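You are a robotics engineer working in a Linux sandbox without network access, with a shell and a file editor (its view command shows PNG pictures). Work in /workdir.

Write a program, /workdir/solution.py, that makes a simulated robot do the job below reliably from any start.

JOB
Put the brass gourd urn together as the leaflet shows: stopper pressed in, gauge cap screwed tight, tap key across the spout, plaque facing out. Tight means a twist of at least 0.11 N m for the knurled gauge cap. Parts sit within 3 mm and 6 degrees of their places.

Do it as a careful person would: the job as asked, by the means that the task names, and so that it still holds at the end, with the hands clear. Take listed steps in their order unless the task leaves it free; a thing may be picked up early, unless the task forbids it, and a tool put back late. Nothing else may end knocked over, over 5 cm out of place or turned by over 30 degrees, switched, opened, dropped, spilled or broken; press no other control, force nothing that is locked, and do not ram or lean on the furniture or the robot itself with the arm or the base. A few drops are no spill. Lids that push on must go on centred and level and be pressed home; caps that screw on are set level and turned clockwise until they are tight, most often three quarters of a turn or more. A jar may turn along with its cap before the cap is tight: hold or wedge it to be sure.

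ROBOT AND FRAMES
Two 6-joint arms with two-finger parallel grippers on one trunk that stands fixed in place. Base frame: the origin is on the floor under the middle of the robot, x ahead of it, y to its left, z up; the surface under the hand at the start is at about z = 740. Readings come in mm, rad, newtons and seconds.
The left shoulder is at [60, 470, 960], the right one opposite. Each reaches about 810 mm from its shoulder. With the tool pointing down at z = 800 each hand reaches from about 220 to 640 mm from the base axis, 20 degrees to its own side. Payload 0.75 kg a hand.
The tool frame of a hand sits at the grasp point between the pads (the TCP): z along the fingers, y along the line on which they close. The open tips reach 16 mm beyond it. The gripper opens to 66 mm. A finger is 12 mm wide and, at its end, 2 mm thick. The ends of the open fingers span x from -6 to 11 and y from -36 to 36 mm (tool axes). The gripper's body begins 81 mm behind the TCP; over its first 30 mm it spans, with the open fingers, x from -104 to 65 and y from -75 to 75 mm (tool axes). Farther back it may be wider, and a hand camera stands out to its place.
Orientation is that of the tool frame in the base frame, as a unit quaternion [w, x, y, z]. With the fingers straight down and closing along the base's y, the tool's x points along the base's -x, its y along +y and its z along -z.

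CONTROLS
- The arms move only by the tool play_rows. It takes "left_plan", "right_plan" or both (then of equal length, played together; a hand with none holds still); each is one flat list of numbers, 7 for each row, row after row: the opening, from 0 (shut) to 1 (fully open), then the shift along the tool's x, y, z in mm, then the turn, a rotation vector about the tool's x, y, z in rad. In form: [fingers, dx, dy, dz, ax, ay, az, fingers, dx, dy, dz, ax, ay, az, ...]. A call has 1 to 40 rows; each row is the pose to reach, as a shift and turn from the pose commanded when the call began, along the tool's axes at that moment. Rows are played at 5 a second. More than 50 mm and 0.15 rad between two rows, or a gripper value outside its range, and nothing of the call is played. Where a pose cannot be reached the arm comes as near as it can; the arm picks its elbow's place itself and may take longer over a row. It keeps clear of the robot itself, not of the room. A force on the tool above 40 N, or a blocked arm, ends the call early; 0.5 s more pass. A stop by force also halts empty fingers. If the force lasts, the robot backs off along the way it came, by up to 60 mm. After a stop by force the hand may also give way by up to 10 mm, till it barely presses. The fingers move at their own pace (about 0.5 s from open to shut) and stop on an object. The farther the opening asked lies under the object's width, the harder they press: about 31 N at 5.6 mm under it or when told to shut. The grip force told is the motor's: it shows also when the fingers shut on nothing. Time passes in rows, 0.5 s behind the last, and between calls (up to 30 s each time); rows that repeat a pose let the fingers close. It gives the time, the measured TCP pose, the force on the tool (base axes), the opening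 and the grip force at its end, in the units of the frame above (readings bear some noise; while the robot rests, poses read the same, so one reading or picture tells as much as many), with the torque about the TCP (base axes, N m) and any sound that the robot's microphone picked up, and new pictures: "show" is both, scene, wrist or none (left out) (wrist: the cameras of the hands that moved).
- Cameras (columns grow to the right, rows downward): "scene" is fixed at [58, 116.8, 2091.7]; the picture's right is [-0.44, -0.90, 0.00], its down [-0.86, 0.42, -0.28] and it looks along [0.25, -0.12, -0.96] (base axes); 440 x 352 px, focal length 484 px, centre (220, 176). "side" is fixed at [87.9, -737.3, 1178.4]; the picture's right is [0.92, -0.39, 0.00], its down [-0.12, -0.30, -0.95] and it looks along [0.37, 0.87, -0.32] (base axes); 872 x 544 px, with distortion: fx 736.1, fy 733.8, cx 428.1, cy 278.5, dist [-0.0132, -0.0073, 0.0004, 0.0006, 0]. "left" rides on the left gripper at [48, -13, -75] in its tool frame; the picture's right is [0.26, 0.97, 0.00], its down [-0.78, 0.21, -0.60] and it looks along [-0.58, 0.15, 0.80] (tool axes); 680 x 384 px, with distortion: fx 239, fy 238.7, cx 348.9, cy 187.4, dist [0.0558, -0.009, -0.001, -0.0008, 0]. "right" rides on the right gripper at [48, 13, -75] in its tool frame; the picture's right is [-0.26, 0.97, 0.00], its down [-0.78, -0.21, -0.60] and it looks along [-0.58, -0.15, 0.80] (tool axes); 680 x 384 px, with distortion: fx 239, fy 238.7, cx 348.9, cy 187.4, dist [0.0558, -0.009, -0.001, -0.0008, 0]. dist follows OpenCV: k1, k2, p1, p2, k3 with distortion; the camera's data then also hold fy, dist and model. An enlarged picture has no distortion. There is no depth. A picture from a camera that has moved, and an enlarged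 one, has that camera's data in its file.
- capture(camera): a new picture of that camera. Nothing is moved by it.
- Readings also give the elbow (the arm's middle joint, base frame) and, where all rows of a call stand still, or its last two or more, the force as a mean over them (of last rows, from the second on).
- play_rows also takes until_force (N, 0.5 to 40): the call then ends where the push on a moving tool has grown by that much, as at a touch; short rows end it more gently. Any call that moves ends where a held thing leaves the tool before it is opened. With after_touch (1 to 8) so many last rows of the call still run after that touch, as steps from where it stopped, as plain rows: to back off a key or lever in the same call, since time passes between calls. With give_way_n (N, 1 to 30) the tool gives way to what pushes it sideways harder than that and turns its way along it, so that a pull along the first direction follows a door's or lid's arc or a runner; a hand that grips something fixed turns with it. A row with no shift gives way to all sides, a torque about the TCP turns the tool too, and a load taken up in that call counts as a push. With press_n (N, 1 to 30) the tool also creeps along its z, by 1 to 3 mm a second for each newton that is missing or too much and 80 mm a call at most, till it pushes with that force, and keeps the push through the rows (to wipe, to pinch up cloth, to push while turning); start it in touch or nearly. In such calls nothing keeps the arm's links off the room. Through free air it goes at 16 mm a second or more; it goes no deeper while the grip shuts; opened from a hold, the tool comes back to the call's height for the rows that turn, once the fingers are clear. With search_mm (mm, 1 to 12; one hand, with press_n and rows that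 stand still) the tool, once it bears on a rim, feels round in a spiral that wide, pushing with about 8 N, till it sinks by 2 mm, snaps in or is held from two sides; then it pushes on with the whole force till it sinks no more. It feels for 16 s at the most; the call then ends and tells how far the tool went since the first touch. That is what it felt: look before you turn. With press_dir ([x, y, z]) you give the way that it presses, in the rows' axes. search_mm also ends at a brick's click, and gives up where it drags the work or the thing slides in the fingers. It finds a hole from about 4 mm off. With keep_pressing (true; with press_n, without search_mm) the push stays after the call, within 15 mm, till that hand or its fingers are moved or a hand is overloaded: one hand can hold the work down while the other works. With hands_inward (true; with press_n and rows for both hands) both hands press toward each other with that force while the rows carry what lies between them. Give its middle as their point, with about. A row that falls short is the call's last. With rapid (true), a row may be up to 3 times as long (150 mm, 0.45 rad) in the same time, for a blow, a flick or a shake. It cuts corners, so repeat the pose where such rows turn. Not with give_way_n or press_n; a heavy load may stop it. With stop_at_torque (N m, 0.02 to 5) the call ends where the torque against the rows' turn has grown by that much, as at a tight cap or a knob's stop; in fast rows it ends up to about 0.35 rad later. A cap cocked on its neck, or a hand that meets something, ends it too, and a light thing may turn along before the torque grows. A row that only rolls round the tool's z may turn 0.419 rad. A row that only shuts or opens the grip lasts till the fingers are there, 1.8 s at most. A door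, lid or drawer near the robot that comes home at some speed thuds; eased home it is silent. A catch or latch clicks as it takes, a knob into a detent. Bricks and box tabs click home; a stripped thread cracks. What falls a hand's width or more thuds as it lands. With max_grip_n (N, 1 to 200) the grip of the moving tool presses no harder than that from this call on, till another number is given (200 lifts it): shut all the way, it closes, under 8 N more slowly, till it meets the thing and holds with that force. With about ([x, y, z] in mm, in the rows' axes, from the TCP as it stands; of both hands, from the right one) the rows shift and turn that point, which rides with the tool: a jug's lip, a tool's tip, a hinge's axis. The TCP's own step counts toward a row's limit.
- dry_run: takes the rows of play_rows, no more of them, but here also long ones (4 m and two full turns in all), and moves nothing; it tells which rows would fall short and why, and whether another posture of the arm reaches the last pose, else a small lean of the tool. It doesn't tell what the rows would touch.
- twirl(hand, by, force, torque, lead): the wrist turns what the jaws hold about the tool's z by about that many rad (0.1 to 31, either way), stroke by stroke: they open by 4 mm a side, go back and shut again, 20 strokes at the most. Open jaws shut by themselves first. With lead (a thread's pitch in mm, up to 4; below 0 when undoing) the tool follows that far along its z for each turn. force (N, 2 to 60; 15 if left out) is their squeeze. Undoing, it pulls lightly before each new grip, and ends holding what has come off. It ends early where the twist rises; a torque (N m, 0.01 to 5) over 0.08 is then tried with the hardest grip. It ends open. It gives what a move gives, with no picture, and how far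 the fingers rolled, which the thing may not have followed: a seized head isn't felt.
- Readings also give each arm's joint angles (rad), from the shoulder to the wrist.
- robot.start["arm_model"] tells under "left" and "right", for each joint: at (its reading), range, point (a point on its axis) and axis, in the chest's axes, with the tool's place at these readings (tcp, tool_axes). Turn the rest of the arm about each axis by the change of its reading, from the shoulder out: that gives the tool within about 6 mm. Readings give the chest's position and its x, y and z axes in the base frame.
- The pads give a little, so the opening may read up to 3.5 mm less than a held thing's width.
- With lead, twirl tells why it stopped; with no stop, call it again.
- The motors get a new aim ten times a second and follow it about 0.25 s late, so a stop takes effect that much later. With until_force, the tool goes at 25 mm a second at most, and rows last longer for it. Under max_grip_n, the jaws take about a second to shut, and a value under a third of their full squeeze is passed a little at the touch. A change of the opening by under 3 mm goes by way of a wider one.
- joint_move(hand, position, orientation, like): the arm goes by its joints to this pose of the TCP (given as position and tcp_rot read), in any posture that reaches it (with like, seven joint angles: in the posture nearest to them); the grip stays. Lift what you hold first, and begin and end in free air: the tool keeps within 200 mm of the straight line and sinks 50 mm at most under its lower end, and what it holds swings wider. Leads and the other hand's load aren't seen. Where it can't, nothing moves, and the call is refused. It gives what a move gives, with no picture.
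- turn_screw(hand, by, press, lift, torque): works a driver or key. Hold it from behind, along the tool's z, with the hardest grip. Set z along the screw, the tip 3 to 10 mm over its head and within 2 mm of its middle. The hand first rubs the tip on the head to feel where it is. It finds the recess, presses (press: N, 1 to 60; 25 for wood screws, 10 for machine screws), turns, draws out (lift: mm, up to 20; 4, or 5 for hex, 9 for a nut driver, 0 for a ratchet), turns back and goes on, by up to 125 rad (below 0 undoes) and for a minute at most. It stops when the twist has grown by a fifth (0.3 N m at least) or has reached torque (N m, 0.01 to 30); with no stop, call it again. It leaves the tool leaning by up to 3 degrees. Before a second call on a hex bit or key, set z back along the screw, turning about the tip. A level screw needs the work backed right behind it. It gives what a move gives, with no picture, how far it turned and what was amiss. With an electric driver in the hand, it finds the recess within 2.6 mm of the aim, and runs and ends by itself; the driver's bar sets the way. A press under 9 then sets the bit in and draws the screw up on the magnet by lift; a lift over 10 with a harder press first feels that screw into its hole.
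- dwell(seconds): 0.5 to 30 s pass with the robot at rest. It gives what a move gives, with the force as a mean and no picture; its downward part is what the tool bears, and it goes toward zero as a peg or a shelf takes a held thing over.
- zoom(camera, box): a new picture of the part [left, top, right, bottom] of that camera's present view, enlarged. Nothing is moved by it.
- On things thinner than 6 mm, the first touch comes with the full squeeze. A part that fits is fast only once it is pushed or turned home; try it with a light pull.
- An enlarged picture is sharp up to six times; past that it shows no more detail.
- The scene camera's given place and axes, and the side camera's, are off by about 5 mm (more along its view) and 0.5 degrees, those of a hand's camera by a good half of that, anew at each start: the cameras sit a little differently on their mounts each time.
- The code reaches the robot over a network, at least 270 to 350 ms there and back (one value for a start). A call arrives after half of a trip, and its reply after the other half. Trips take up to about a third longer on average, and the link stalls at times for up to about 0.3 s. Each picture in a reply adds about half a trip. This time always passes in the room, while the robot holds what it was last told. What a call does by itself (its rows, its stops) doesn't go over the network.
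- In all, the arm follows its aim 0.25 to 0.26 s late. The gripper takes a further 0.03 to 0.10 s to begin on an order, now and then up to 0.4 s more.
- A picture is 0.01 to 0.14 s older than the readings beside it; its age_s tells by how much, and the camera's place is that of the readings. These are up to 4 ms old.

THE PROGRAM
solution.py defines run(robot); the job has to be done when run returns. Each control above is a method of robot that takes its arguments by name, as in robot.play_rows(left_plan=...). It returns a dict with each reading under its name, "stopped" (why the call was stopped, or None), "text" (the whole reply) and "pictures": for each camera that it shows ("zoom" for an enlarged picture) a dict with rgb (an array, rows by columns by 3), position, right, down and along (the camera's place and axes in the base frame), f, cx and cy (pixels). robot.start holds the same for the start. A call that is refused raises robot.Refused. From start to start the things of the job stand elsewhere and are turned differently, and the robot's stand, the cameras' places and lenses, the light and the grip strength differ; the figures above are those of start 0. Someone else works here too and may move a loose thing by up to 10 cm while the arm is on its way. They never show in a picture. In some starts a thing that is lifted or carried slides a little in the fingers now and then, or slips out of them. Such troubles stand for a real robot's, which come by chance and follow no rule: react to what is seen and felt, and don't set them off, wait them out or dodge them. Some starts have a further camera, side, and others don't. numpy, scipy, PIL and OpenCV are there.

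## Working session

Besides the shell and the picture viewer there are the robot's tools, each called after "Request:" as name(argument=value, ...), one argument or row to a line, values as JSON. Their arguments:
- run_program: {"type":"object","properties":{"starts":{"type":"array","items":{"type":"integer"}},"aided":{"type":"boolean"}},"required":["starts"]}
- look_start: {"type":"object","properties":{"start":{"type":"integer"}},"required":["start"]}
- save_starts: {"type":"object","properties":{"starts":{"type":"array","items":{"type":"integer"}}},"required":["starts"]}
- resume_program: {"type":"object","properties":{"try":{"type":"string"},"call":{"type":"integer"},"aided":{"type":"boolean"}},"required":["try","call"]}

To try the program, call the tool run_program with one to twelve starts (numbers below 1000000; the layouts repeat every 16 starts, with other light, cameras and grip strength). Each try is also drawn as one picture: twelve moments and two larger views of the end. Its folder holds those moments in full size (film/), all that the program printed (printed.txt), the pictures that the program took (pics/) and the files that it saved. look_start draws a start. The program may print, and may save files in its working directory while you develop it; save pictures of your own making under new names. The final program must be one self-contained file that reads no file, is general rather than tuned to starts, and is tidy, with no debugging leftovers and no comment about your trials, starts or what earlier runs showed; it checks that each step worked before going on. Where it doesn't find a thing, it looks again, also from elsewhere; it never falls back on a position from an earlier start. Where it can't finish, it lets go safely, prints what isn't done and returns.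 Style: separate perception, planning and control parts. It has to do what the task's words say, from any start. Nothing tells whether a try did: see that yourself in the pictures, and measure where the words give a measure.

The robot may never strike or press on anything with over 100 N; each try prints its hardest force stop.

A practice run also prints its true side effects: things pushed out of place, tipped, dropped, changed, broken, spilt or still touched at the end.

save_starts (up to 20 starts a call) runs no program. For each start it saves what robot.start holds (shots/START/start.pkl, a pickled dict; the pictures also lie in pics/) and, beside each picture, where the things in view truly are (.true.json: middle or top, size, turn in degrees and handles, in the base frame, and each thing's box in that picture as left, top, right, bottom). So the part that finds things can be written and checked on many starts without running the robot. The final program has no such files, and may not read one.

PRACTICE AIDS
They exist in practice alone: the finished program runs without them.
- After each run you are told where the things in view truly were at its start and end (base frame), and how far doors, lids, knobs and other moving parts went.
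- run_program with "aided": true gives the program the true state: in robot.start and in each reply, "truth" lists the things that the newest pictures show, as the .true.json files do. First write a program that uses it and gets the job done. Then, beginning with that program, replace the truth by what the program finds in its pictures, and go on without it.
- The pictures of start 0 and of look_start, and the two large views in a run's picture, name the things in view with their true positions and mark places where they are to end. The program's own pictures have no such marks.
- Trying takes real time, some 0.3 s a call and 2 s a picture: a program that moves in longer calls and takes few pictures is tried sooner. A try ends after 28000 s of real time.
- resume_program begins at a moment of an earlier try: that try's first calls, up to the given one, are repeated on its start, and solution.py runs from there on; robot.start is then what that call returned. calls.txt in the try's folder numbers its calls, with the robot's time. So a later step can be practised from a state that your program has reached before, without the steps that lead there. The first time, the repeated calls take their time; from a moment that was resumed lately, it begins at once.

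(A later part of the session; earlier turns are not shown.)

```bash
cd /workdir && cat src/d_belief.py src/e_vision.py
```

```text
# ======================================================================
# Perception I: one joint estimate of all poses and of the arms' and cameras' errors
# ======================================================================


class Belief:
    """Kalman filter over the small errors of every frame."""

    def __init__(self):
        self.cov = np.zeros((0, 0))
        self.frames = []

    def enrol(self, frame, sigma):
        size = len(self.cov)
        self.cov = np.pad(self.cov, (0, len(sigma)))
        self.cov[size:, size:] = np.diag(np.square(sigma))
        self.frames.append(frame)
        return slice(size, len(self.cov))

    def relation(self, camera, thing):
        """The thing's pose in the camera's axes, and how it depends on the errors."""
        return inverse(camera.pose) @ thing.pose, adjoint(inverse(thing.pose)) @ (thing.jacobian() - camera.jacobian())

    def observe(self, camera, thing, seen, info, pull):
        """Takes in a measured relation: quadratic cost with `info` and `pull` about the pose `seen`."""
        applied = np.zeros(len(self.cov))
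        for _ in range(3):
            now, J = self.relation(camera, thing)
            gain = self.cov @ J.T @ np.linalg.inv(np.eye(6) + info @ J @ self.cov @ J.T)
            total = gain @ (pull - info @ (to_six(inverse(seen) @ now) - J @ applied))
            for frame in self.frames:
                frame.correct((total - applied)[frame.span])
            applied = total
        self.cov -= gain @ info @ J @ self.cov
        self.cov = (self.cov + self.cov.T) / 2


def sigmas(level, height, tilt, turn):
    return np.array([level, level, height, tilt * DEG, tilt * DEG, turn * DEG])


class Frame:
    """A pose held relative to a parent frame (None: the robot's base)."""

    def __init__(self, belief, parent, local, sigma):
        self.belief, self.parent, self.local = belief, parent, local
        self.span = belief.enrol(self, sigma)

    @property
    def pose(self):
        return self.local if self.parent is None else self.parent.pose @ self.local

    def jacobian(self):
        J = np.zeros((6, len(self.belief.cov))) if self.parent is None else self.parent.jacobian()
        J[:, self.span] += adjoint(self.pose)
        return J

    def correct(self, error):
        self.local = self.local @ from_six(error)

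    def doubt(self, sigma, about=None):
        """Covariance, in the frame's axes, of a move given in the axes of the pose `about`."""
        A = np.eye(6) if about is None else adjoint(inverse(self.pose) @ about)
        return A @ np.diag(np.square(sigma)) @ A.T

    def loosen(self, cov):
        self.belief.cov[self.span, self.span] += cov

    def put(self, parent, T, sigma, about=None):
        """Starts afresh at the base-frame pose T."""
        self.parent, self.local = parent, inverse(parent.pose) @ T
        self.belief.cov[self.span, :] = self.belief.cov[:, self.span] = 0
        self.loosen(self.doubt(sigma, about))

    def hand_to(self, parent):
        """Changes the parent and keeps all that is known."""
        T, F = self.pose, np.eye(len(self.belief.cov))
        F[self.span] = adjoint(inverse(T)) @ (self.jacobian() - parent.jacobian())
        self.belief.cov = F @ self.belief.cov @ F.T
        self.parent, self.local = parent, inverse(parent.pose) @ T


class Thing(Frame):
    """`mishap` is the covariance of a shift that it may suffer unseen where it now is."""

    def __init__(self, belief, name):
        super().__init__(belief, None, np.eye(4), np.zeros(6))
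        self.name, self.shape = name, SHAPES[name]
        self.known, self.doubted, self.mishap = False, False, np.zeros((6, 6))

    def cloud(self):
        return apply(self.pose, self.shape.cloud)


class Hand:
    """Where a gripper truly is: the joint readings, plus joint offsets, bending under weight
    and a remainder that changes as the arm moves on."""

    REMAINDER = np.array([0.9, 0.9, 0.9, 0.25 * DEG, 0.25 * DEG, 0.25 * DEG])

    def __init__(self, belief, name, kinematics, q):
        self.belief, self.name, self.kinematics = belief, name, kinematics
        self.side = 1 if name == "left" else -1
        self.errors = np.zeros(18)
        self.span = belief.enrol(self, np.concatenate([
            np.array([1.5, 1.5, 1.5, 2.5, 2.5, 2.5, 0, 0.2, 0.4, 1.5, 1.0, 0]) * DEG, self.REMAINDER]))
        self.opening, self.load = FULL_OPENING, 0.0
        self.camera = self.held = self.grip = None
        self.q = self.q_looked = q
        self.correct(0)

    def bent(self, q):
        return q + self.errors[:6] + self.errors[6:12] * self.kinematics.weight_torques(q, self.load)

    def pose_at(self, q):
        return self.kinematics.tool(self.bent(q)) @ from_six(self.errors[12:])

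    def joints_for(self, T, slack=0.0):
        """The joint readings at which the tool is truly at T."""
        q = self.kinematics.solve(T @ inverse(from_six(self.errors[12:])), slack)
        return None if q is None else 2 * q - self.bent(q)

    def read(self, q):
        self.q = q
        self.pose = self.pose_at(q)

    def correct(self, error):
        self.errors += error
        self.read(self.q)

    def jacobian(self):
        twists = self.kinematics.twists(self.bent(self.q))
        J = np.zeros((6, len(self.belief.cov)))
        J[:, self.span] = np.hstack([twists, twists * self.kinematics.weight_torques(self.q, self.load),
                                     adjoint(self.pose)])
        return J

    def age(self):
        """Lets the remainder fade by the way that the arm has gone since the last picture."""
        way = np.linalg.norm((self.q - self.q_looked) * (1, 1, 1, 0.5, 0.5, 0.3))
        kept = np.exp(-(way / 0.6) ** 2 - 0.015 * (way > 0.002))
        last, cov = slice(self.span.stop - 6, self.span.stop), self.belief.cov
        cov[last, :] *= kept
        cov[:, last] *= kept
        cov[last, last] += np.diag((1 - kept ** 2) * self.REMAINDER ** 2)
        self.errors[12:] *= kept
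        self.q_looked = self.q
        self.read(self.q)

    def strain(self, amount=1.5):
        """Allows for a contact force, come or gone, that bends the arm unseen."""
        last = slice(self.span.stop - 6, self.span.stop)
        self.belief.cov[last, last] += np.diag((amount * self.REMAINDER) ** 2)

    def pieces(self, opening=None):
        """The gripper's shapes with their places in the tool's axes."""
        half = (self.opening if opening is None else opening) / 2
        return ([(FINGERS[side], shift(0, side * half, 0)) for side in (1, -1)]
                + [(shape, np.eye(4)) for shape in PALM + [LENS[self.side]]])

    def links(self, q=None):
        """Shoulder, elbow and wrist."""
        return self.kinematics.chain(self.bent(self.q if q is None else q))[2][1:4]

    def limbs(self):
        shoulder, elbow, wrist = self.links()
        return Shape([rod(shoulder, elbow, 45), rod(elbow, wrist, 40)], step=200)
# ======================================================================
# Perception II: matching a shape's edges to a picture
# ======================================================================

BINS = 8


def camera_pose(picture):
    u, _, vt = np.linalg.svd(np.column_stack([picture["right"], picture["down"], picture["along"]]))
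    return pose(u @ vt, picture["position"])


def root(cov):
    values, vectors = np.linalg.eigh(cov)
    return vectors * np.sqrt(np.maximum(values, 0))


class View:
    """An undistorted picture, with the frame of the camera that took it."""

    def __init__(self, picture, camera):
        self.camera, self.focal = camera, float(picture["f"])
        self.centre = np.array([picture["cx"], picture["cy"]]) - 0.5
        self.rgb = picture["rgb"]
        self.size = np.array(self.rgb.shape[1::-1])
        self.lab = cv2.GaussianBlur(cv2.cvtColor(self.rgb.astype(np.float32) / 255, cv2.COLOR_RGB2Lab), (0, 0), 0.8)
        self.maps = {}

    def project(self, points):
        return points[..., :2] / np.maximum(points[..., 2:], 1) * self.focal + self.centre

    def inside(self, pixels, border=4):
        return np.all((pixels > border) & (pixels < self.size - 1 - border), -1)

    def sample(self, image, pixels):
        pixels = np.asarray(pixels, np.float32)
        return cv2.remap(image, pixels[..., 0], pixels[..., 1], cv2.INTER_LINEAR, borderMode=cv2.BORDER_REPLICATE)

    @cached_property
    def tints(self):
        """Masks of what is brass-coloured, dark and colourful, judged against the table's grey."""
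        rgb = cv2.GaussianBlur(self.rgb, (0, 0), 1.2).astype(np.float32) + 4
        few = rgb[::6, ::6].reshape(-1, 3)
        few = few[np.ptp(few, axis=1) < 0.25 * few.max(1)]
        grey = np.median(few[few.sum(1) >= np.percentile(few.sum(1), 70)], 0)
        red, green, blue = cv2.split(rgb / grey.astype(np.float32))
        high, low = np.maximum(red, np.maximum(green, blue)), np.minimum(red, np.minimum(green, blue))
        return {"brass": (blue < 0.62 * green) & (green > 0.6 * red) & (green < 1.05 * red), "dark": green < 0.6,
                "colourful": (low < 0.62 * high) & (high > 0.3)}

    @cached_property
    def gaps(self):
        """For each of some directions: how far each pixel lies from an edge that runs that way."""
        smooth = cv2.GaussianBlur(self.lab, (0, 0), 0.8)
        gx, gy = cv2.Sobel(smooth, -1, 1, 0, scale=1 / 8), cv2.Sobel(smooth, -1, 0, 1, scale=1 / 8)
        xx, xy, yy = (cv2.transform(a * b, np.ones((1, 3))) for a, b in ((gx, gx), (gx, gy), (gy, gy)))
        angle, strength = 0.5 * np.arctan2(2 * xy, xx - yy), np.sqrt(xx + yy)
        floor = 100 * max(0.5, 2.5 * np.median(strength[::4, ::4]))
        edges = cv2.Canny(*((100 * strength * f(angle)).astype(np.int16) for f in (np.cos, np.sin)),
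                          floor, 1.8 * floor, L2gradient=True) > 0
        gaps = []
        for k in range(BINS):
            others = np.ones(edges.shape, np.uint8)
            others[edges] = np.abs(wrap(angle[edges] - k * np.pi / BINS, np.pi)) > 21 * DEG
            gaps.append(np.minimum(4 * cv2.distanceTransform(others, cv2.DIST_L2, 3), 255).astype(np.uint8))
        return gaps

    def closeness(self, tolerance):
        """Per direction and pixel: how much nearer an edge is than is usual round there."""
        level = round(3 * np.log2(tolerance))
        if level not in self.maps:
            width = 2 ** (level / 3)
            table = np.round(127 * np.exp(-0.5 * (np.arange(256) / 4 / width) ** 2)).astype(np.uint8)
            near = [cv2.LUT(gap, table) for gap in self.gaps]
            usual = [cv2.blur(n, (int(10 * width) + 15,) * 2) for n in near]
            self.maps = {level: np.array([n.astype(np.int8) - (0.7 * u).astype(np.int8) for n, u in zip(near, usual)])}
            self.maps[level][:, [0, -1]] = self.maps[level][:, :, [0, -1]] = 0
        return self.maps[level]

    def rate(self, columns, rows, normals, tolerance):
        """Rates placings of an outline: one line of columns and rows for each."""
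        width, height = self.size
        bins = np.round(np.arctan2(normals[:, 1], normals[:, 0]) * BINS / np.pi).astype(np.int32) % BINS
        cell = np.clip(rows + 0.5, 0, height - 1).astype(np.int32) + bins * np.int32(height)
        cell = cell * np.int32(width) + np.clip(columns + 0.5, 0, width - 1).astype(np.int32)
        return self.closeness(tolerance).ravel()[cell].mean(1, dtype=np.float32) / 127

    def peaks(self, pixels, normals, reach):
        """The strongest edges across each sample: their offsets and how much each is to be trusted."""
        steps = np.arange(-reach - 2, reach + 3.0)
        across = pixels[:, None] + steps[:, None] * normals[:, None]
        tangent = (normals @ [[0, 1], [-1, 0]])[:, None]
        profile = sum(self.sample(self.lab, across + k * tangent) for k in range(-2, 3)) / 5
        slope = np.linalg.norm(profile[:, 2:] - profile[:, :-2], axis=2) / 2
        before, here, after = slope[:, :-2], slope[:, 1:-1], slope[:, 2:]
        strength = np.where((here > before) & (here >= after), here, 0)
        offset = steps[2:-2] + 0.5 * (before - after) / np.minimum(before - 2 * here + after, -1e-6)
        best = np.argsort(-strength, 1)[:, :4]
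        offset, strength = np.take_along_axis(offset, best, 1), np.take_along_axis(strength, best, 1)
        return offset, np.clip((strength - 0.4) / 1.6, 0, 1) ** 0.7 * (strength / (strength[:, :1] + 1e-6)) ** 0.3


def uncovered(points, covers):
    """Which points (camera's axes) are not behind one of the covers, given as (shape, pose)."""
    free, ways = np.ones(len(points), bool), unit(points)
    for shape, T in covers:
        centre = apply(T, shape.centre)
        near = np.flatnonzero(free & (centre @ centre - (ways @ centre) ** 2 < shape.radius ** 2))
        if len(near):
            back = inverse(T)
            free[near] = first_hits(shape.solids, back[:3, 3], apply(back, points[near]))[0] > 0.998
    return free


class Outline:
    """The edges that a view should show of a shape at the pose T (camera's axes)."""

    def __init__(self, view, shape, T, covers=(), samples=400):
        eye = inverse(T)[:3, 3]
        scale = max(apply(T, shape.centre)[2], 50) / view.focal
        step = np.clip(15 * shape.radius / samples, 4 * scale, 12 * scale + 1500 / samples)
        found = []
        for solid in shape.solids:
            where, rim = solid.pick(eye, step)
            found.append((solid.place(*where), *solid.directions(*where), rim))
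        points, tangents, outward, rim = map(np.concatenate, zip(*found))
        seen = apply(T, points)
        keep = np.flatnonzero((seen[:, 2] > 25) & view.inside(view.project(seen)) & shape.shows(points, rim))
        keep = keep[first_hits(shape.solids, eye, points[keep] + 0.25 * outward[keep])[0] > 0.9995]
        keep = keep[uncovered(apply(T, points[keep] + 0.25 * outward[keep]), covers)]
        self.points, self.seen, self.count = points[keep], seen[keep], len(keep)
        self.pixels = view.project(self.seen)
        self.extent = self.count * step / scale
        lens = np.concatenate([np.tile(np.eye(2), (self.count, 1, 1)), -self.seen[:, :2, None] / self.seen[:, 2:, None]], 2)
        lens = lens @ T[:3, :3] * (view.focal / self.seen[:, 2, None, None])
        self.normals = unit(np.einsum("nij,nj->ni", lens, tangents[keep])) @ [[0, -1], [1, 0]]
        self.motion = np.concatenate([lens, np.cross(self.points[:, None], lens)], 2)
        self.across = np.einsum("ni,nij->nj", self.normals, self.motion)
        self.swell = rim[keep] * np.sign(np.sum(self.across[:, :3] * outward[keep], 1)) * np.hypot(0.25, 0.1 / scale)

    def some(self, count):
        return np.linspace(0, self.count - 1, min(count, self.count)).astype(int)


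def distinct_best(scores, places, apart, count):
    """The numbers of the best scores whose places lie apart."""
    scores, best = scores.copy(), []
    while len(best) < count and scores.max() > (0.6 * best[0][0] if best else 0):
        best.append((scores.max(), scores.argmax()))
        scores[np.linalg.norm(places - places[best[-1][1]], axis=1) < apart] = 0
    return [number for _, number in best]


def likely_moves(view, outline, cov, budget=60000):
    """Tries a grid of moves within the covariance: the best few, and the grid's tolerance in pixels."""
    L, some = root(cov), outline.some(110)
    _, sizes, modes = np.linalg.svd(outline.across @ L / np.sqrt(outline.count), full_matrices=False)
    tolerance = 1.3
    while np.prod(2 * np.round(3 * sizes / tolerance) + 1) > budget:
        tolerance *= 1.15
    counts = np.round(3 * sizes / tolerance)
    grid = np.stack(np.meshgrid(*(np.arange(-n, n + 1) for n in counts)), -1).reshape(-1, 6) * tolerance
    unlikely = np.sum((grid / np.maximum(sizes, tolerance / 2)) ** 2, 1)
    grid, unlikely = grid[unlikely < 13], unlikely[unlikely < 13]
    moves = (grid / np.maximum(sizes, 1e-6) @ modes @ L.T).astype(np.float32)
    columns, rows = (moves @ outline.motion[some, k].T.astype(np.float32) + outline.pixels[some, k].astype(np.float32)
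                     for k in (0, 1))
    scores = view.rate(columns, rows, outline.normals[some], tolerance) - 0.003 * unlikely
    return moves[distinct_best(scores, grid, 2.5 * tolerance, 3)].astype(float), tolerance


class Match:
    """Draws a shape from the pose `start` onto the picture's edges, held by the covariance about `expected`."""

    def __init__(self, view, shape, start, expected, cov, covers, tolerance):
        self.pose, self.support = start, 0.0
        prior = np.eye(7)
        prior[:6, :6] = np.linalg.inv(cov + np.diag(sigmas(0.02, 0.02, 0.02, 0.02) ** 2))
        for reach, fine in ((int(2.5 * tolerance) + 3, 1.5), (4, 0.9)):
            self.outline = outline = Outline(view, shape, self.pose, covers)
            if outline.count < 15:
                return
            offsets, trust = view.peaks(outline.pixels, outline.normals, reach)
            J, move = np.column_stack([outline.across, outline.swell]), np.zeros(7)
            drawn = prior @ np.append(to_six(inverse(self.pose) @ expected), 0)
            for width in np.geomspace(max(reach / 2.5, fine), fine, 6):
                weights = trust * np.exp(-0.5 * ((offsets - (J @ move)[:, None]) / width) ** 2)
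                best = np.arange(outline.count), weights.argmax(1)
                weighted = J.T * weights[best] / max(width, 1.2) ** 2
                info, pull = weighted @ J, weighted @ offsets[best]
                move = np.linalg.solve(info + prior, pull + drawn)
            self.anchor, self.pose = self.pose, self.pose @ from_six(move[:6])
        self.weights, self.support = weights[best], float(weights[best].mean())
        share = info[:6, 6] / (info[6, 6] + 1)
        info, pull = info[:6, :6] - np.outer(share, info[6, :6]), pull[:6] - share * pull[6]
        damping = np.linalg.inv(np.eye(6) + info @ self.model_error(outline.points.mean(0)))
        self.info, self.pull = damping @ info, damping @ pull

    def model_error(self, middle):
        A = adjoint(shift(*middle))
        cov = A @ np.diag(sigmas(0.1, 0.1, 0.15, 0.15) ** 2) @ A.T
        sight = 0.002 * (middle - inverse(self.pose)[:3, 3])
        cov[:3, :3] += np.outer(sight, sight)
        return cov

    def evidence(self, expected, cov):
        """Log likelihood, up to a constant, that the thing lay within the covariance about `expected`."""
        slope = self.pull - self.info @ to_six(inverse(self.anchor) @ expected)
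        widened = np.eye(6) + self.info @ cov
        return 0.5 * (slope @ cov @ np.linalg.solve(widened, slope) - np.linalg.slogdet(widened)[1])


def best_match(view, shape, expected, cov, covers):
    """The best supported match within the covariance; None if the view shows too little of the shape."""
    outline = Outline(view, shape, expected, covers)
    if outline.count < 15 or outline.extent < 90:
        return None
    moves, tolerance = likely_moves(view, outline, cov)
    matches = [Match(view, shape, expected @ from_six(move), expected, cov, covers, tolerance) for move in moves]
    return max(matches or [Match(view, shape, expected, expected, cov, covers, 2)], key=lambda m: m.support)
```

```bash
cd /workdir && cat src/f_eyes.py src/h_control.py
```

```text
# ======================================================================
# Perception III: taking pictures, finding things and keeping track of them
# ======================================================================

TABLE_AREA = (215, 720, -420, 480)
SEEN_SUPPORT, FOUND_SUPPORT = 0.42, 0.52
HOLDERS = {"rack": {"key": shift(0, 0, 4), "tube": shift(100, 0, 4)}, "stand": {"plaque": shift(0, 0, 4)}}
LOOKS = {       # in the order of the search: a point of each thing, and the tint that shows how far round it
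    "leaflet": ((0, 0, 0), None, 0), "urn": ((0, 0, 80), "brass", 55), "dome": ((0, 0, 45), "brass", 38),
    "rack": ((50, 0, 21), "dark", 12), "stand": ((0, 0, 14), "dark", 12), "basket": ((0, 0, 30), None, 0),
    "disc": ((0, 0, 3), None, 0), "stem": ((0, 0, 10), None, 0), "stopper": ((0, 0, 15), "brass", 11),
    "cap": ((0, 0, 20), "brass", 10), "key": ((0, 0, 39), "dark", 3), "tube": ((0, 0, 45), None, 0),
    "plaque": ((0, 0, 22), "dark", 2)}


def read_joints(reply, name, kinematics):
    mirror = -1 if name == "left" else 1
    q = np.delete(reply[name + "_joint angles"], 2) * (mirror, 1, 1, mirror, 1, mirror)
    return kinematics.refine(q, pose(kinematics.tool(q)[:3, :3], reply[name + "_position"]), sigmas(0.15, 0.15, 9, 9))


def table_grid(step, area=TABLE_AREA):
    x, y = np.meshgrid(np.arange(area[0], area[1], step), np.arange(area[2], area[3], step))
    return np.column_stack([x.ravel(), y.ravel(), np.full(x.size, TABLE_Z)])


def sweep(view, shape, rest, places, turns, covers):
    """Tries the shape, resting as in `rest`, at all places and turns: the best few base-frame poses."""
    to_camera, rated = inverse(view.camera.pose), []
    distance = np.linalg.norm(apply(to_camera, places), axis=1).mean()
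    tolerance = max(2.0 * view.focal / distance, 1.5)
    cells = np.unique((places - places.min(0)) // (0.13 * distance), axis=0, return_inverse=True)[1].ravel()
    for cell in range(cells.max() + 1):
        near = places[cells == cell]
        middle = near.mean(0)
        shifts = ((near - middle) @ to_camera[:3, :3].T).astype(np.float32)
        for turn in turns:
            outline = Outline(view, shape, to_camera @ pose(rot_z(turn), middle) @ rest, covers, samples=100)
            if outline.count >= 15:
                some = outline.some(70)
                x, y, z = (shifts[:, k, None] + outline.seen[some, k].astype(np.float32) for k in range(3))
                z = view.focal / z
                scores = view.rate(x * z + float(view.centre[0]), y * z + float(view.centre[1]),
                                   outline.normals[some], tolerance)
                rated += [(scores[k], *near[k], turn) for k in np.argsort(-scores)[:12]]
    if not rated:
        return []
    rated = np.array(rated)
    apart = np.column_stack([rated[:, 1:3], 25 * np.cos(rated[:, 4]), 25 * np.sin(rated[:, 4])])
    return [pose(rot_z(rated[k, 4]), rated[k, 1:4]) @ rest for k in distinct_best(rated[:, 0], apart, 14, 5)]


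class Eyes:
    """Keeps the belief about hands and things up to date from pictures."""

    def __init__(self, robot):
        self.robot, self.belief, start = robot, Belief(), robot.start
        self.table = Frame(self.belief, None, np.eye(4), np.zeros(6))
        self.things = {name: Thing(self.belief, name) for name in SHAPES}
        self.overhead = Frame(self.belief, None, camera_pose(start["pictures"]["scene"]), sigmas(5, 10, 0.5, 0.5))
        self.hands, self.mounts, self.clutter = {}, {}, np.zeros((0, 3))
        for name, side in (("left", 1), ("right", -1)):
            kinematics = Kinematics(np.add(start["chest position"], (60, 470 * side, 0)))
            hand = self.hands[name] = Hand(self.belief, name, kinematics, read_joints(start, name, kinematics))
            self.mounts[name] = inverse(hand.pose) @ camera_pose(start["pictures"][name])
            hand.camera = Frame(self.belief, hand, self.mounts[name], sigmas(2.6, 5, 0.3, 0.3))

    def known(self):
        return [thing for thing in self.things.values() if thing.known]

    def covers(self, camera, without=()):
        """All that may hide something from the camera, in its axes."""
        found = [(thing.shape, thing.pose) for thing in self.known() if thing not in without]
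        for hand in self.hands.values():
            if hand.camera is camera:
                found += [(shape, hand.pose @ T) for shape, T in hand.pieces()[:2] if hand not in without]
            else:
                found += [(shape, hand.pose @ T) for shape, T in hand.pieces()] + [(hand.limbs(), np.eye(4))]
        back = inverse(camera.pose)
        return [(shape, back @ T) for shape, T in found]

    # ---------------------------------------------------------------- pictures

    def from_above(self, area=TABLE_AREA):
        """The scene camera's picture, four times enlarged where it shows the area."""
        whole = self.robot.capture(camera="scene")["pictures"]["scene"]
        view, (height, width) = View(whole, self.overhead), whole["rgb"].shape[:2]
        places = table_grid(20, (area[0] + 25, area[1] + 40, area[2] + 40, area[3] - 40))
        pixels = view.project(apply(inverse(self.overhead.pose), np.vstack([places, places + 150 * UP])))
        big = cv2.resize(whole["rgb"], None, fx=4, fy=4, interpolation=cv2.INTER_CUBIC).astype(np.float32)
        gains = [1.0]
        for column, row in np.unique(pixels[view.inside(pixels)] // (width / 4, height / 4), axis=0):
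            box_ = [int(v) for v in np.array([column, row, column + 1, row + 1]) * (width, height, width, height) / 4]
            tile = self.robot.zoom(camera="scene", box=box_)["pictures"]["zoom"]
            scale = 4 * whole["f"] / tile["f"]
            offset = 4 * np.array([whole["cx"], whole["cy"]]) - 0.5 - scale * (np.array([tile["cx"], tile["cy"]]) - 0.5)
            placed = cv2.warpAffine(tile["rgb"], np.column_stack([scale * np.eye(2), offset]), big.shape[1::-1],
                                    borderMode=cv2.BORDER_REPLICATE)
            part = slice(4 * box_[1], 4 * box_[3]), slice(4 * box_[0], 4 * box_[2])
            unclipped = np.maximum(big[part], placed[part]).max(2) < 250
            gains.append(big[part][unclipped].mean() / placed[part][unclipped].mean())
            big[part] = placed[part] * gains[-1]
        rgb = np.clip(big / max(gains) + 0.5, 0, 255).astype(np.uint8)
        return View({"rgb": rgb, **{key: 4 * whole[key] for key in ("f", "cx", "cy")}}, self.overhead)

    def from_hand(self, hand, points=None, margin=12):
        """A picture of the hand's camera, enlarged on the base-frame points."""
        lens = self.robot.start["pictures"][hand.name]
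        size = np.array(lens["rgb"].shape[1::-1], float)
        low, high = np.zeros(2), size
        if points is not None:
            seen = apply(inverse(hand.camera.pose), points)
            depth = np.maximum(seen[:, 2:], 40)
            pixels = np.clip(seen[:, :2] / depth * lens["f"] + (lens["cx"], lens["cy"]), 0, size)
            half = size * np.clip(((np.ptp(pixels, axis=0) / 2 + margin * lens["f"] / depth.mean()) / size).max(),
                                  max(lens["f"] / depth.mean() / 8, 0.1), 0.5)
            middle = np.clip((pixels.min(0) + pixels.max(0)) / 2, half, size - half)
            low, high = middle - half, middle + half
        picture = self.robot.zoom(camera=hand.name, box=[round(v) for v in (*low, *high)])["pictures"]["zoom"]
        read = camera_pose(picture) @ inverse(self.mounts[hand.name])
        hand.read(hand.kinematics.refine(hand.q, read, sigmas(0.1, 0.1, 0.05, 0.05)))
        hand.age()
        return View(picture, hand.camera)

    # ---------------------------------------------------------------- tracking

    def check(self, view, thing, needed=SEEN_SUPPORT):
        """Measures the thing in the view. True: seen; False: not where it should be; None: hidden."""
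        expected, J = self.belief.relation(view.camera, thing)
        cov = J @ self.belief.cov @ J.T
        match = best_match(view, thing.shape, expected, cov + thing.mishap, self.covers(view.camera, [thing]))
        if match is None or match.support < needed:
            return match and False
        if match.evidence(expected, cov + thing.mishap) > match.evidence(expected, cov) + 2:
            thing.loosen(thing.mishap)
        self.belief.observe(view.camera, thing, match.anchor, match.info, match.pull)
        return True

    def look(self, hand, wanted=(), points=None):
        """Takes a picture with the hand and measures all that shows in it; tells how the wanted things fared."""
        view, outcome = self.from_hand(hand, points), {}
        if points is None and hand.held is None:
            self.check_fingers(view, hand)
        for thing in sorted(self.known(), key=lambda thing: -thing.shape.radius):
            if thing in wanted:
                outcome[thing] = self.check(view, thing)
            elif thing.name != "leaflet" and self.shows_well(view, thing):
                self.check(view, thing, needed=0.62)
        return [outcome.get(thing) for thing in wanted]

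    def shows_well(self, view, thing):
        T = self.belief.relation(view.camera, thing)[0]
        return Outline(view, thing.shape, T, self.covers(view.camera, [thing]), samples=100).extent > 250

    def check_fingers(self, view, hand):
        """Measures where the hand's camera sits, by the fingers in its picture."""
        expected, J = self.belief.relation(view.camera, hand)
        match = best_match(view, Jaws(hand.opening), expected, J @ self.belief.cov @ J.T, [])
        if match is None or match.support < 0.6:
            return False
        damping = np.linalg.inv(np.eye(6) + match.info @ np.diag(sigmas(0.4, 0.4, 0.4, 0.4) ** 2))
        self.belief.observe(view.camera, hand, match.anchor, damping @ match.info, damping @ match.pull)
        return True

    # ---------------------------------------------------------------- searching

    def free_places(self, view, name, area):
        """Places in view that are not taken and show the thing's tint."""
        (_, _, height), tint, radius = LOOKS[name]
        places = table_grid(3.0, area)
        seen = apply(inverse(view.camera.pose), places + height * UP)
        pixels = view.project(seen)
        keep = view.inside(pixels) & (seen[:, 2] > 60)
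        if tint and keep.any():
            width = int(1.6 * radius * view.focal / np.median(seen[keep, 2])) + 1
            share = cv2.blur(view.tints[tint].astype(np.float32), (width, width))
            share = cv2.dilate(share, np.ones((int(12 * view.focal / np.median(seen[keep, 2])) + 1,) * 2))
            keep[keep] = share[tuple(pixels[keep].astype(int).T[::-1])] > (0.75 if radius > 20 else 0.4)
        keep[keep] = uncovered(seen[keep], self.covers(view.camera))
        for thing in self.known():
            local = apply(inverse(thing.pose), places[keep] + 10 * UP)
            behind = (local[:, 0] > 0) & (np.abs(local[:, 1]) < 210) & (thing.name == "leaflet")
            keep[keep] = (thing.shape.distance(local, 7) > 6) & ~behind
        return places[keep]

    def find(self, view, name, area=TABLE_AREA):
        """Searches the table for the thing, and takes it into the belief if it shows."""
        thing, held = self.things[name], HOLDERS.get(name, {})
        shape = Shape(thing.shape.solids + [solid.moved(T) for other, T in held.items()
                                            for solid in SHAPES[other].solids]) if held else thing.shape
        turns = [0.0] if shape.round else np.arange(0, 2 * np.pi, min(5 / shape.radius, 0.15))
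        if name == "leaflet":
            area, turns = (560, 820, -200, 300), np.arange(-25, 26, 1.5) * DEG
        places, covers, rated = self.free_places(view, name, area), self.covers(view.camera), [(0, None, None)]
        rest = shift(*LOOKS[name][0] * np.array([-1, -1, 0]))
        for T in sweep(view, shape, rest, places, turns, covers) if len(places) else ():
            thing.put(self.table, T, sigmas(3, 0.3, 0.1, 0 if shape.round else 3), about=pose(None, T[:3, 3]))
            expected, J = self.belief.relation(view.camera, thing)
            match = best_match(view, shape, expected, J @ self.belief.cov @ J.T, covers)
            if match:
                shown = match.outline.count / Outline(view, shape, match.pose).count
                rated.append((match.support * min(shown + 0.2, 1), match, T))
        rating, match, T = max(rated, key=lambda entry: entry[0])
        if rating < FOUND_SUPPORT:
            return False
        level = pose(None, T[:3, 3])
        thing.put(self.table, T, sigmas(40, 0.3, 0.1, 0 if shape.round else 20), about=level)
        thing.known, thing.mishap = True, thing.doubt(sigmas(4, 0, 0, 0 if shape.round else 3), about=level)
        self.belief.observe(view.camera, thing, match.anchor, match.info, match.pull)
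        for other, T in held.items():
            self.stow(self.things[other], thing, thing.pose @ T)
        return True

    @staticmethod
    def stow(thing, holder, T):
        """Notes that the thing stands loosely in a holder."""
        turn = {"key": 4, "plaque": 2}.get(thing.name, 0)
        thing.put(holder, T, sigmas(0.8, 0.4, 1.2, turn))
        thing.known, thing.mishap = True, thing.doubt(sigmas(1.5, 2, 2, 2 * turn))

    def note_clutter(self, view):
        """Takes colourful patches that belong to nothing known for low obstacles."""
        mask, back = view.tints["colourful"].astype(np.uint8), inverse(view.camera.pose)
        for thing in self.known():
            hull = cv2.convexHull(view.project(apply(back, thing.cloud())).astype(np.int32))
            cv2.polylines(cv2.fillConvexPoly(mask, hull, 0), [hull], True, 0, 15)
        mask = cv2.morphologyEx(mask, cv2.MORPH_OPEN, np.ones((5, 5), np.uint8))
        places = table_grid(5.0) + 12 * UP
        pixels = view.project(apply(back, places))
        keep = view.inside(pixels)
        self.clutter = places[keep][mask[tuple(pixels[keep].astype(int).T[::-1])] > 0]
# ======================================================================
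# Control: bringing a soft arm with joint friction to an exact pose
# ======================================================================


class Stopped(Exception):
    """The robot ended a move early."""


def quaternion(T):
    turn = rot_vector(T[:3, :3])
    angle = np.linalg.norm(turn)
    return [float(np.cos(angle / 2)), *map(float, np.sin(angle / 2) * unit(turn))]


class Arm:
    """Each joint rests anywhere within a friction band about its sagged aim. The band's middle
    and half-width are learned from every move, and the aims are set ahead by them."""

    SAG = np.array([0, 3.0, 2.5, 35, 15, 60]) * 1e-3        # rad per N m
    BAND = np.array([5.5, 10, 8, 4.5, 5, 6]) * 1e-3         # rad
    STIFFNESS = np.array([43, 265, 227, 10.4, 37, 10.4])    # N m per rad

    def __init__(self, robot, hand):
        self.robot, self.hand, self.kinematics = robot, hand, hand.kinematics
        self.aim = self.kinematics.tool(hand.q)
        self.jaw_aim = 1.0
        self.friction = np.column_stack([np.zeros(6), self.BAND])
        self.friction_cov = np.array([np.diag([4e-3, 2e-3]) ** 2] * 6)
        self.reply, self.heard = robot.start, ""

    def take(self, reply):
        self.reply = reply
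        self.heard += reply.get("heard", "")
        self.hand.read(read_joints(reply, self.hand.name, self.kinematics))
        self.hand.opening = reply[self.hand.name + "_width"]

    def offset(self, q):
        return self.SAG * self.kinematics.weight_torques(q, self.hand.load) + self.friction[:, 0]

    def play(self, aims, **options):
        for first in range(0, len(aims), 40):
            batch, back = aims[first:first + 40], inverse(self.aim)
            plan = [float(x) for T in batch for x in (self.jaw_aim, *to_six(back @ T))]
            self.take(self.robot.play_rows(**{self.hand.name + "_plan": plan}, **options))
            self.aim = batch[-1]
            if self.reply["stopped"]:
                self.aim = self.kinematics.tool(self.hand.q - self.offset(self.hand.q))
                raise Stopped(self.reply["stopped"])

    def drive(self, aims, touching=False, **options):
        """Plays the aims, with rows put in where a step is too long, and learns from a move in free air."""
        before, rows = self.hand.q, []
        for A, B in zip([self.aim] + aims, aims):
            step = to_six(inverse(A) @ B)
            count = int(max(np.linalg.norm(step[:3]) / 45, np.linalg.norm(step[3:]) / 0.14)) + 1
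            rows += [between(A, B, k / count) for k in range(1, count)] + [B]
        self.play(rows, **options)
        if not touching:
            self.learn(before)

    def learn(self, before):
        q, aimed = self.hand.q, self.kinematics.solve(self.aim, slack=0.3)
        if aimed is None:
            return
        lag, moved = q - aimed - self.offset(q), q - before
        self.friction_cov[:, 0, 0] += (5e-4 + 4e-3 * min(np.abs(moved).max() / 0.2, 1)) ** 2
        for j, (cov, state) in enumerate(zip(self.friction_cov, self.friction)):
            dragged = abs(lag[j]) > state[1]
            if dragged or 0.002 < abs(moved[j]) < 0.1:
                way = -np.sign(lag[j]) if dragged else np.sign(moved[j])
                row = np.array([1, -way])
                gain = cov @ row / (row @ cov @ row + 1.5e-3 ** 2)
                state += gain * (lag[j] + way * state[1])
                cov -= np.outer(gain, row @ cov)
        self.friction[:, 0] = np.clip(self.friction[:, 0], -0.016, 0.016)
        self.friction[:, 1] = np.clip(self.friction[:, 1], 0.5 * self.BAND, 1.5 * self.BAND)

    def reset_aim(self):
        """Makes the robot's own aim and the one kept here agree again. In free air only."""
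        try:
            self.take(self.robot.joint_move(hand=self.hand.name, position=[float(x) for x in self.aim[:3, 3]],
                                            orientation=quaternion(self.aim)))
        except self.robot.Refused:
            pass

    def travel(self, stations, pace=1.0, **options):
        """Goes through the joint readings `stations`, straight in joint space."""
        path = [self.hand.q]
        for goal in stations:
            start, steps = path[-1], np.linspace(0, 1, 6)
            poses = [self.kinematics.tool(start + (goal - start) * s) for s in steps]
            moves = np.array([to_six(inverse(A) @ B) for A, B in zip(poses, poses[1:])])
            size = 5 * max(np.linalg.norm(moves[:, :3], axis=1).max() / 38,
                           np.linalg.norm(moves[:, 3:], axis=1).max() / 0.12, np.abs(goal - start).max() / 0.8)
            count = int(size / pace) + 1
            path += [start + (goal - start) * k / count for k in range(1, count + 1)]
        path.insert(-1, 0.25 * path[-2] + 0.75 * path[-1])
        aims, pull = [], np.zeros(6)
        for before, q in zip(path, path[1:]):
            pull = np.clip(pull + 3 * (q - before), -self.friction[:, 1], self.friction[:, 1])
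            aims.append(self.kinematics.tool(q - self.offset(q) + pull))
        self.drive(aims + aims[-1:], **options)

    def slide(self, point, goal, step=5.0, **options):
        """Shifts the tool without a turn, so that `point` (tool's axes) goes straight to `goal`."""
        q, aim, band = self.hand.q, self.aim, self.friction[:, 1]
        start, aims = apply(self.hand.pose, point), []
        count = int(np.linalg.norm(goal - start) / step) + 2
        for k in range(1, count + 1):
            aimed = self.kinematics.solve(aim, slack=0.3)
            if aimed is None:
                break
            twists, here = self.kinematics.twists(q), apply(self.hand.pose_at(q), point)
            speeds = twists[:3] + np.cross(twists[3:].T, here).T
            per_shift = np.linalg.inv(self.kinematics.twists(aimed))[:, :3]
            lag, wanted, move = aimed + self.offset(q) - q, start + (goal - start) * k / count - here, np.zeros(3)
            for _ in range(200):
                pull = lag + per_shift @ move
                change = pull - np.clip(pull, -band, band)
                miss = wanted - speeds @ change
                if miss @ miss < 0.15 ** 2:
                    break
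                move += 0.6 * miss
            q, aim = q + change, shift(*move) @ aim
            aims.append(aim)
        if aims:
            self.drive(aims, **options)

    def settle(self, point, goal, within=0.6, tries=6):
        """Slides until the point is at the goal; gives what is left of the way."""
        for _ in range(tries):
            if np.linalg.norm(goal - apply(self.hand.pose, point)) < within:
                break
            self.slide(point, goal)
        return goal - apply(self.hand.pose, point)

    def bear(self, point, force, rows=6):
        """Goes over to bearing with the force (N) at `point` on what the tool touches."""
        q = self.hand.q
        torques = self.kinematics.twists(q).T @ np.append(force, np.cross(apply(self.hand.pose, point), force)) / 1000
        ahead = torques / self.STIFFNESS
        aim = self.kinematics.tool(q - self.offset(q) + ahead + np.clip(ahead, -self.friction[:, 1], self.friction[:, 1]))
        self.drive([between(self.aim, aim, min(k / rows, 1)) for k in range(1, rows + 2)], touching=True)

    def jaws(self, opening, force=200):
        self.jaw_aim = float(np.clip(opening / FULL_OPENING, 0, 1))
        self.play([self.aim] * 3, max_grip_n=force)
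        return self.hand.opening
```

```bash
cd /workdir && cat src/g_planning.py
```

```text
# ======================================================================
# Planning: holds, strokes and routes that the arms reach and that touch nothing
# ======================================================================

TILTS = np.array([28, 32, 23, 38, 16, 45, 8, 53, 0, 62]) * DEG
PLATFORM_X, PLATFORM_Z = 170.0, 838.0
GOOD_ENOUGH = 0.55


def rest_pose(hand):
    """Out of the way and of the scene camera's sight, with the hand's camera facing the work."""
    return tool_pose((285, 430 * hand.side, 1030), -62 * DEG * hand.side, 34 * DEG)


def ease(q):
    """From 1 down to 0 as the joints near their limits, the straight wrist or the stretched elbow."""
    if q is None:
        return 0.0
    return min(np.min((q - LOW_LIMIT) / (0.3, 0.3, 0.75, 0.3, 0.3, 0.3)), np.min((HIGH_LIMIT - q) / 0.25), 1)


def ways_in(part, grip):
    return [spin(bearing - grip.bearings[0]) @ pose(rot_x(lean_)) for lean_ in part.leans for bearing in grip.bearings]


class Body:
    """A gripper, and what it holds, as points in the tool's axes; each point needs some room round it."""

    def __init__(self, hand, opening, held=None):
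        pieces = hand.pieces(opening) + [(FINGERTIPS[side], shift(0, side * opening / 2, 0)) for side in (1, -1)]
        if held:
            pieces.append((held.shape, held.local))
        self.points = np.vstack([apply(T, shape.cloud) for shape, T in pieces])
        self.padding = 0.025 * np.linalg.norm(self.points - PAD, axis=1)


class Room:
    """What a hand has to keep clear of, with the things at the given poses."""

    def __init__(self, eyes, hand, poses, without=()):
        self.bodies = [(SHAPES[name], T, 0) for name, T in poses.items() if name not in without]
        for other in eyes.hands.values():
            if other is not hand:
                T = rest_pose(other)
                self.bodies += [(shape, T @ place, 15) for shape, place in other.pieces()]
        self.centres = np.array([apply(T, shape.centre) for shape, T, _ in self.bodies])
        self.radii = np.array([shape.radius + extra for shape, _, extra in self.bodies])
        self.clutter = cKDTree(eyes.clutter[:, :2]) if len(eyes.clutter) else None

    def clearance(self, body, T, cap):
        """How far the body, with the tool at T, stays from everything; `cap` at the most."""
        points = apply(T, body.points)
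        low, high, reach = points.min(0), points.max(0), cap + 6
        gaps = np.minimum(points[:, 2] - TABLE_Z, np.maximum(points[:, 0] - PLATFORM_X, points[:, 2] - PLATFORM_Z))
        apart = np.linalg.norm(self.centres - np.clip(self.centres, low, high), axis=1) - self.radii
        for number in np.flatnonzero(apart < reach):
            shape, place, extra = self.bodies[number]
            gaps = np.minimum(gaps, shape.distance(apply(inverse(place), points), reach + extra) - extra)
        above = points[:, 2] - TABLE_Z - 20
        near = above < reach
        if self.clutter and near.any():
            beside = self.clutter.query(points[near, :2], distance_upper_bound=reach + 5)[0] - 5
            gaps[near] = np.minimum(gaps[near], np.maximum(beside, above[near]))
        return min((gaps - body.padding).min(), cap)


@dataclass(frozen=True)
class Hold:
    quality: float
    hand: Hand = None
    grip: Grip = None
    grasp: np.ndarray = None    # the tool in the part's axes
    turn: float = 0.0           # for a stroke: how far the hand swings round the part's axis


class Planner:
    def __init__(self, eyes):
        self.eyes = eyes

    def poses(self):
        return {thing.name: thing.pose for thing in self.eyes.known()}

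    # ---------------------------------------------------------------- holds

    @staticmethod
    def reach(hand, T, rise):
        """How easily the arm goes straight up and down between T and `rise` above it."""
        low = hand.kinematics.solve(T)
        high = None if low is None else hand.kinematics.solve(raised(T, rise))
        if high is None or np.abs(high - low).max() > 0.012 * rise + 0.3:
            return 0.0
        return min(ease(low), ease(high) + 0.15, ease(hand.kinematics.solve(raised(T, rise / 2))))

    @staticmethod
    def leeway(room, body, T, rise):
        """How freely the gripper goes straight up and down there, from 1 down to 0."""
        least = 1.0
        for height in (0, 8, 20, 35, 55, 80, 110):
            if height < rise and least > 0:
                least = min(least, room.clearance(body, raised(T, height), 5) / 5)
        return least

    def best_of(self, hand, room, body, tools, rise, floor):
        """The quality and number of the best of the tool poses, if it beats `floor`. The first wins a tie."""
        reach = np.array([self.reach(hand, T, rise) for T in tools]) - 1e-6 * np.arange(len(tools))
        best = floor, None
        for number in np.argsort(-reach):
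            if reach[number] <= best[0]:
                break
            worth = min(reach[number], 0.1 * reach[number] + 0.9 * self.leeway(room, body, tools[number], rise))
            best = max(best, (worth, number), key=lambda entry: entry[0])
        return best

    def transfer(self, part, source, target, before, after, flips=(False,)):
        """The best hold for taking the part from `source`, among the things `before`, to `target`."""
        best, rise = Hold(0.1), part.mouths[0].height + 12
        for hand in self.eyes.hands.values():
            rooms = [Room(self.eyes, hand, poses, [part.name]) for poses in (before, after)]
            for grip in part.grips:
                body = Body(hand, grip.opening)
                for tilt, flipped in itertools.product(TILTS, flips):
                    merit = 1 - abs(tilt - 28 * DEG) * 0.5 - 0.2 * flipped
                    if merit <= best.quality:
                        continue
                    grasps = [tool_pose((0, 0, grip.height), bearing, tilt, flipped) for bearing in grip.bearings]
                    floor = best.quality / merit
                    tools = [target @ way @ grasps[0] for way in ways_in(part, grip)]
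                    put, way = self.best_of(hand, rooms[1], body, tools, rise, floor)
                    if way is not None:
                        take, way = self.best_of(hand, rooms[0], body, [source @ G for G in grasps], 40, floor)
                    if way is not None:
                        best = Hold(merit * min(put, take), hand, grip, grasps[way])
        return best if best.hand else Hold(0.0)

    def way_in(self, hand, part, grip, target):
        """The pose, relative to `target`, in which the held part is best put there."""
        ways, held = ways_in(part, grip), inverse(self.eyes.things[part.name].local)
        room, tools = Room(self.eyes, hand, self.poses(), [part.name]), [target @ way @ held for way in ways]
        best = self.best_of(hand, room, Body(hand, grip.opening), tools, part.mouths[0].height + 12, 0.03)[1]
        return None if best is None else ways[best]

    def stroke(self, name, grip, poses, wanted, hands=None):
        """The hold with which a hand turns the thing farthest, up to the angle `wanted`."""
        best, step = Hold(0.0), np.sign(wanted) * 10 * DEG
        bearings = np.arange(36) * step - heading(poses[name])
        for hand in hands or self.eyes.hands.values():
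            room, body = Room(self.eyes, hand, poses, [name]), Body(hand, grip.opening)
            for tilt in TILTS[[0, 3, 4, 5]]:
                grasps = [tool_pose((0, 0, grip.height), bearing, tilt) for bearing in bearings]
                worth = np.array([self.reach(hand, poses[name] @ G, 25) for G in grasps])
                for k in np.flatnonzero(worth > 0.35):
                    worth[k] = min(worth[k], self.leeway(room, body, poses[name] @ grasps[k], 25))
                for first, count in itertools.product(range(36), range(1, int(np.ceil(wanted / step)) + 1)):
                    least, turn = np.roll(worth, -first)[:count + 1].min(), min(count * abs(step), abs(wanted))
                    if least > 0.35 and turn * (1 + 0.3 * least) > best.quality:
                        best = Hold(turn * (1 + 0.3 * least), hand, grip, grasps[first], np.sign(wanted) * turn)
        return best

    # ---------------------------------------------------------------- the urn's turn, and free places

    def workability(self, urn, floor):
        """How well the parts round the urn's belly can be fitted if it stands so."""
        now, least = self.poses(), 1.0
        poses = {**now, "urn": urn}
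        for part in PARTS.values():
            seat = urn @ part.seat
            if part.seat[:2, 3].any() and least > floor:
                direct = self.transfer(part, now[part.name], seat, {**poses, "urn": now["urn"]}, poses).quality
                relayed = 0.8 * self.transfer(part, seat, seat, poses, poses).quality if direct < GOOD_ENOUGH else 0
                least = min(least, max(direct, relayed))
            poses[part.name] = seat
        if least > floor:
            least = min(least, abs(self.stroke("cap", PARTS["cap"].grips[0], poses, -90 * DEG).turn) / (80 * DEG))
        return least

    def in_the_way(self, turn):
        """The things that the urn would sweep against in turning so far."""
        poses, urn = self.poses(), SHAPES["urn"]
        steps = [inverse(poses["urn"] @ spin(angle)) for angle in np.linspace(0, turn, int(abs(turn) / 0.08) + 2)[1:]]
        return [name for name, T in poses.items() if name != "urn" and self.eyes.things[name].parent.parent is None
                and min(urn.distance(apply(back @ T, SHAPES[name].cloud), 10).min() for back in steps) < 7]

    def urn_turn(self):
        """The angle by which the urn has to be turned on the spot; 0 if all can be reached as it stands."""
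        urn = self.eyes.things["urn"].pose
        best, best_turn = self.workability(urn, 0), 0.0
        facing = wrap(-np.pi / 2 - heading(urn))       # this turn brings the tap toward the robot
        for extra in np.array([0, 12, -12, 24, -24, 40, -40, 60, -60, 80]) * DEG:
            if best >= GOOD_ENOUGH:
                break
            worth = self.workability(urn @ spin(facing + extra), best + 0.08)
            if worth > best + 0.08:
                best, best_turn = worth, wrap(facing + extra)
        if best_turn == 0:
            return 0.0
        ways = best_turn, best_turn - np.sign(best_turn) * 2 * np.pi
        return min(ways, key=lambda turn: abs(turn) + sum(3 if name in PARTS else 30 for name in self.in_the_way(turn)))

    def free_spots(self, name, keep_off=0.0):
        """Upright poses on the table with room all round, the roomiest first."""
        poses, places = self.poses(), table_grid(25, (280, 560, -200, 260))
        room = np.linalg.norm(places - poses["urn"][:3, 3], axis=1) - keep_off
        for other, T in poses.items():
            if other != name:
                room = np.minimum(room, cKDTree(apply(T, SHAPES[other].cloud)[:, :2]).query(places[:, :2])[0])
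        if len(self.eyes.clutter):
            room = np.minimum(room, cKDTree(self.eyes.clutter[:, :2]).query(places[:, :2])[0])
        room -= SHAPES[name].high[:2].max() + 12
        return [pose(None, places[k]) for k in distinct_best(np.sqrt(np.maximum(room, 0)), places, 45, 12)]

    def detour(self, part, before, after, keep_off=0.0):
        """For a part that cannot go straight to its seat: a hold for now, and the spot to stand it on."""
        now, best = self.poses(), (0.0, Hold(0.0), None)
        seat, bare = after["urn"] @ part.seat, replace(part, mouths=(Mouth(25),), leans=(0.0,))
        for spot in self.free_spots(part.name, keep_off):
            for T in [spot] if SHAPES[part.name].round else [spot @ spin(k * np.pi / 4) for k in range(8)]:
                later = self.transfer(part, T, seat, before, after).quality
                first = self.transfer(bare, now[part.name], T, now, now) if later > best[0] else Hold(0.0)
                best = max(best, (min(later, first.quality), first, T), key=lambda entry: entry[0])
                if best[0] > 0.7:
                    return best
        return best

    # ---------------------------------------------------------------- routes

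    def vantage(self, hand, point, bearing, tilt, distance):
        """A free pose from which the hand's camera sees the point clear of the fingers, or None."""
        room, body = Room(self.eyes, hand, self.poses()), Body(hand, hand.opening, hand.held)
        for extra in (0, 40, 80, 120):
            T = tool_pose((0, 0, 0), bearing, tilt)
            camera = T @ hand.camera.local
            T = shift(*point - apply(camera, (distance + extra) * unit((-0.08, -0.33, 1)))) @ T
            if ease(hand.kinematics.solve(T)) > 0.3 and room.clearance(body, T, 30) >= 30:
                return T
        return None

    def route(self, hand, goal):
        """Joint stations from where the hand is to the pose `goal`, or None."""
        room = Room(self.eyes, hand, self.poses(), [hand.held.name] if hand.held else ())
        body, ends = Body(hand, hand.opening, hand.held), (hand.pose, goal)
        floors = [min(room.clearance(body, T, 20), 20) - 1.5 for T in ends]
        last = hand.joints_for(goal, slack=0.12)
        if last is None:
            return None

        def clear(q, to, margin):
            moved = np.linalg.norm(apply(hand.pose_at(to), body.points[::40]) - apply(hand.pose_at(q), body.points[::40]),
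                                   axis=1).max()
            for part in np.linspace(0, 1, int(moved / 14) + 2)[1:]:
                T = hand.pose_at(q + part * (to - q))
                needed = min(margin, *(floor + 0.12 * np.linalg.norm((T - end)[:3, 3]) for floor, end in zip(floors, ends)))
                if room.clearance(body, T, margin) < needed:
                    return False
            return True

        def ladder(T, q, margin):
            """Ways up and back from one end of the route."""
            back = unit(np.append((hand.kinematics.shoulder - T[:3, 3])[:2], 0))
            ways = [[q]]
            for lift, away in ((30, 0), (30, 0), (40, 0), (40, 0), (40, 20), (40, 20), (40, 20), (40, 20)):
                for draw in (away, 40):
                    above = shift(*(lift * UP + draw * back)) @ T
                    step = hand.joints_for(above, slack=0.05)
                    if step is not None and np.abs(step - ways[-1][-1]).max() < 1 and clear(ways[-1][-1], step, margin):
                        T = above
                        ways.append(ways[-1] + [step])
                        break
                else:
                    break
            return ways

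        resting = hand.kinematics.solve(rest_pose(hand))
        high = hand.kinematics.solve(raised(rest_pose(hand), 130))
        for margin in (20, 9):
            if clear(hand.q, last, margin):
                return [last]
            ups, downs = ladder(hand.pose, hand.q, margin), ladder(goal, last, margin)
            pairs = sorted(itertools.product(ups, downs), key=lambda pair: len(pair[0]) + len(pair[1]))
            for up, down in pairs[1:]:
                if clear(up[-1], down[-1], margin):
                    return up[1:] + down[::-1]
            for via in (resting, high):
                up, down = ([way for way in ways if clear(way[-1], via, margin)][:1] for ways in (ups, downs))
                if up and down:
                    return up[0][1:] + [via] + down[0][::-1]
        return None
```

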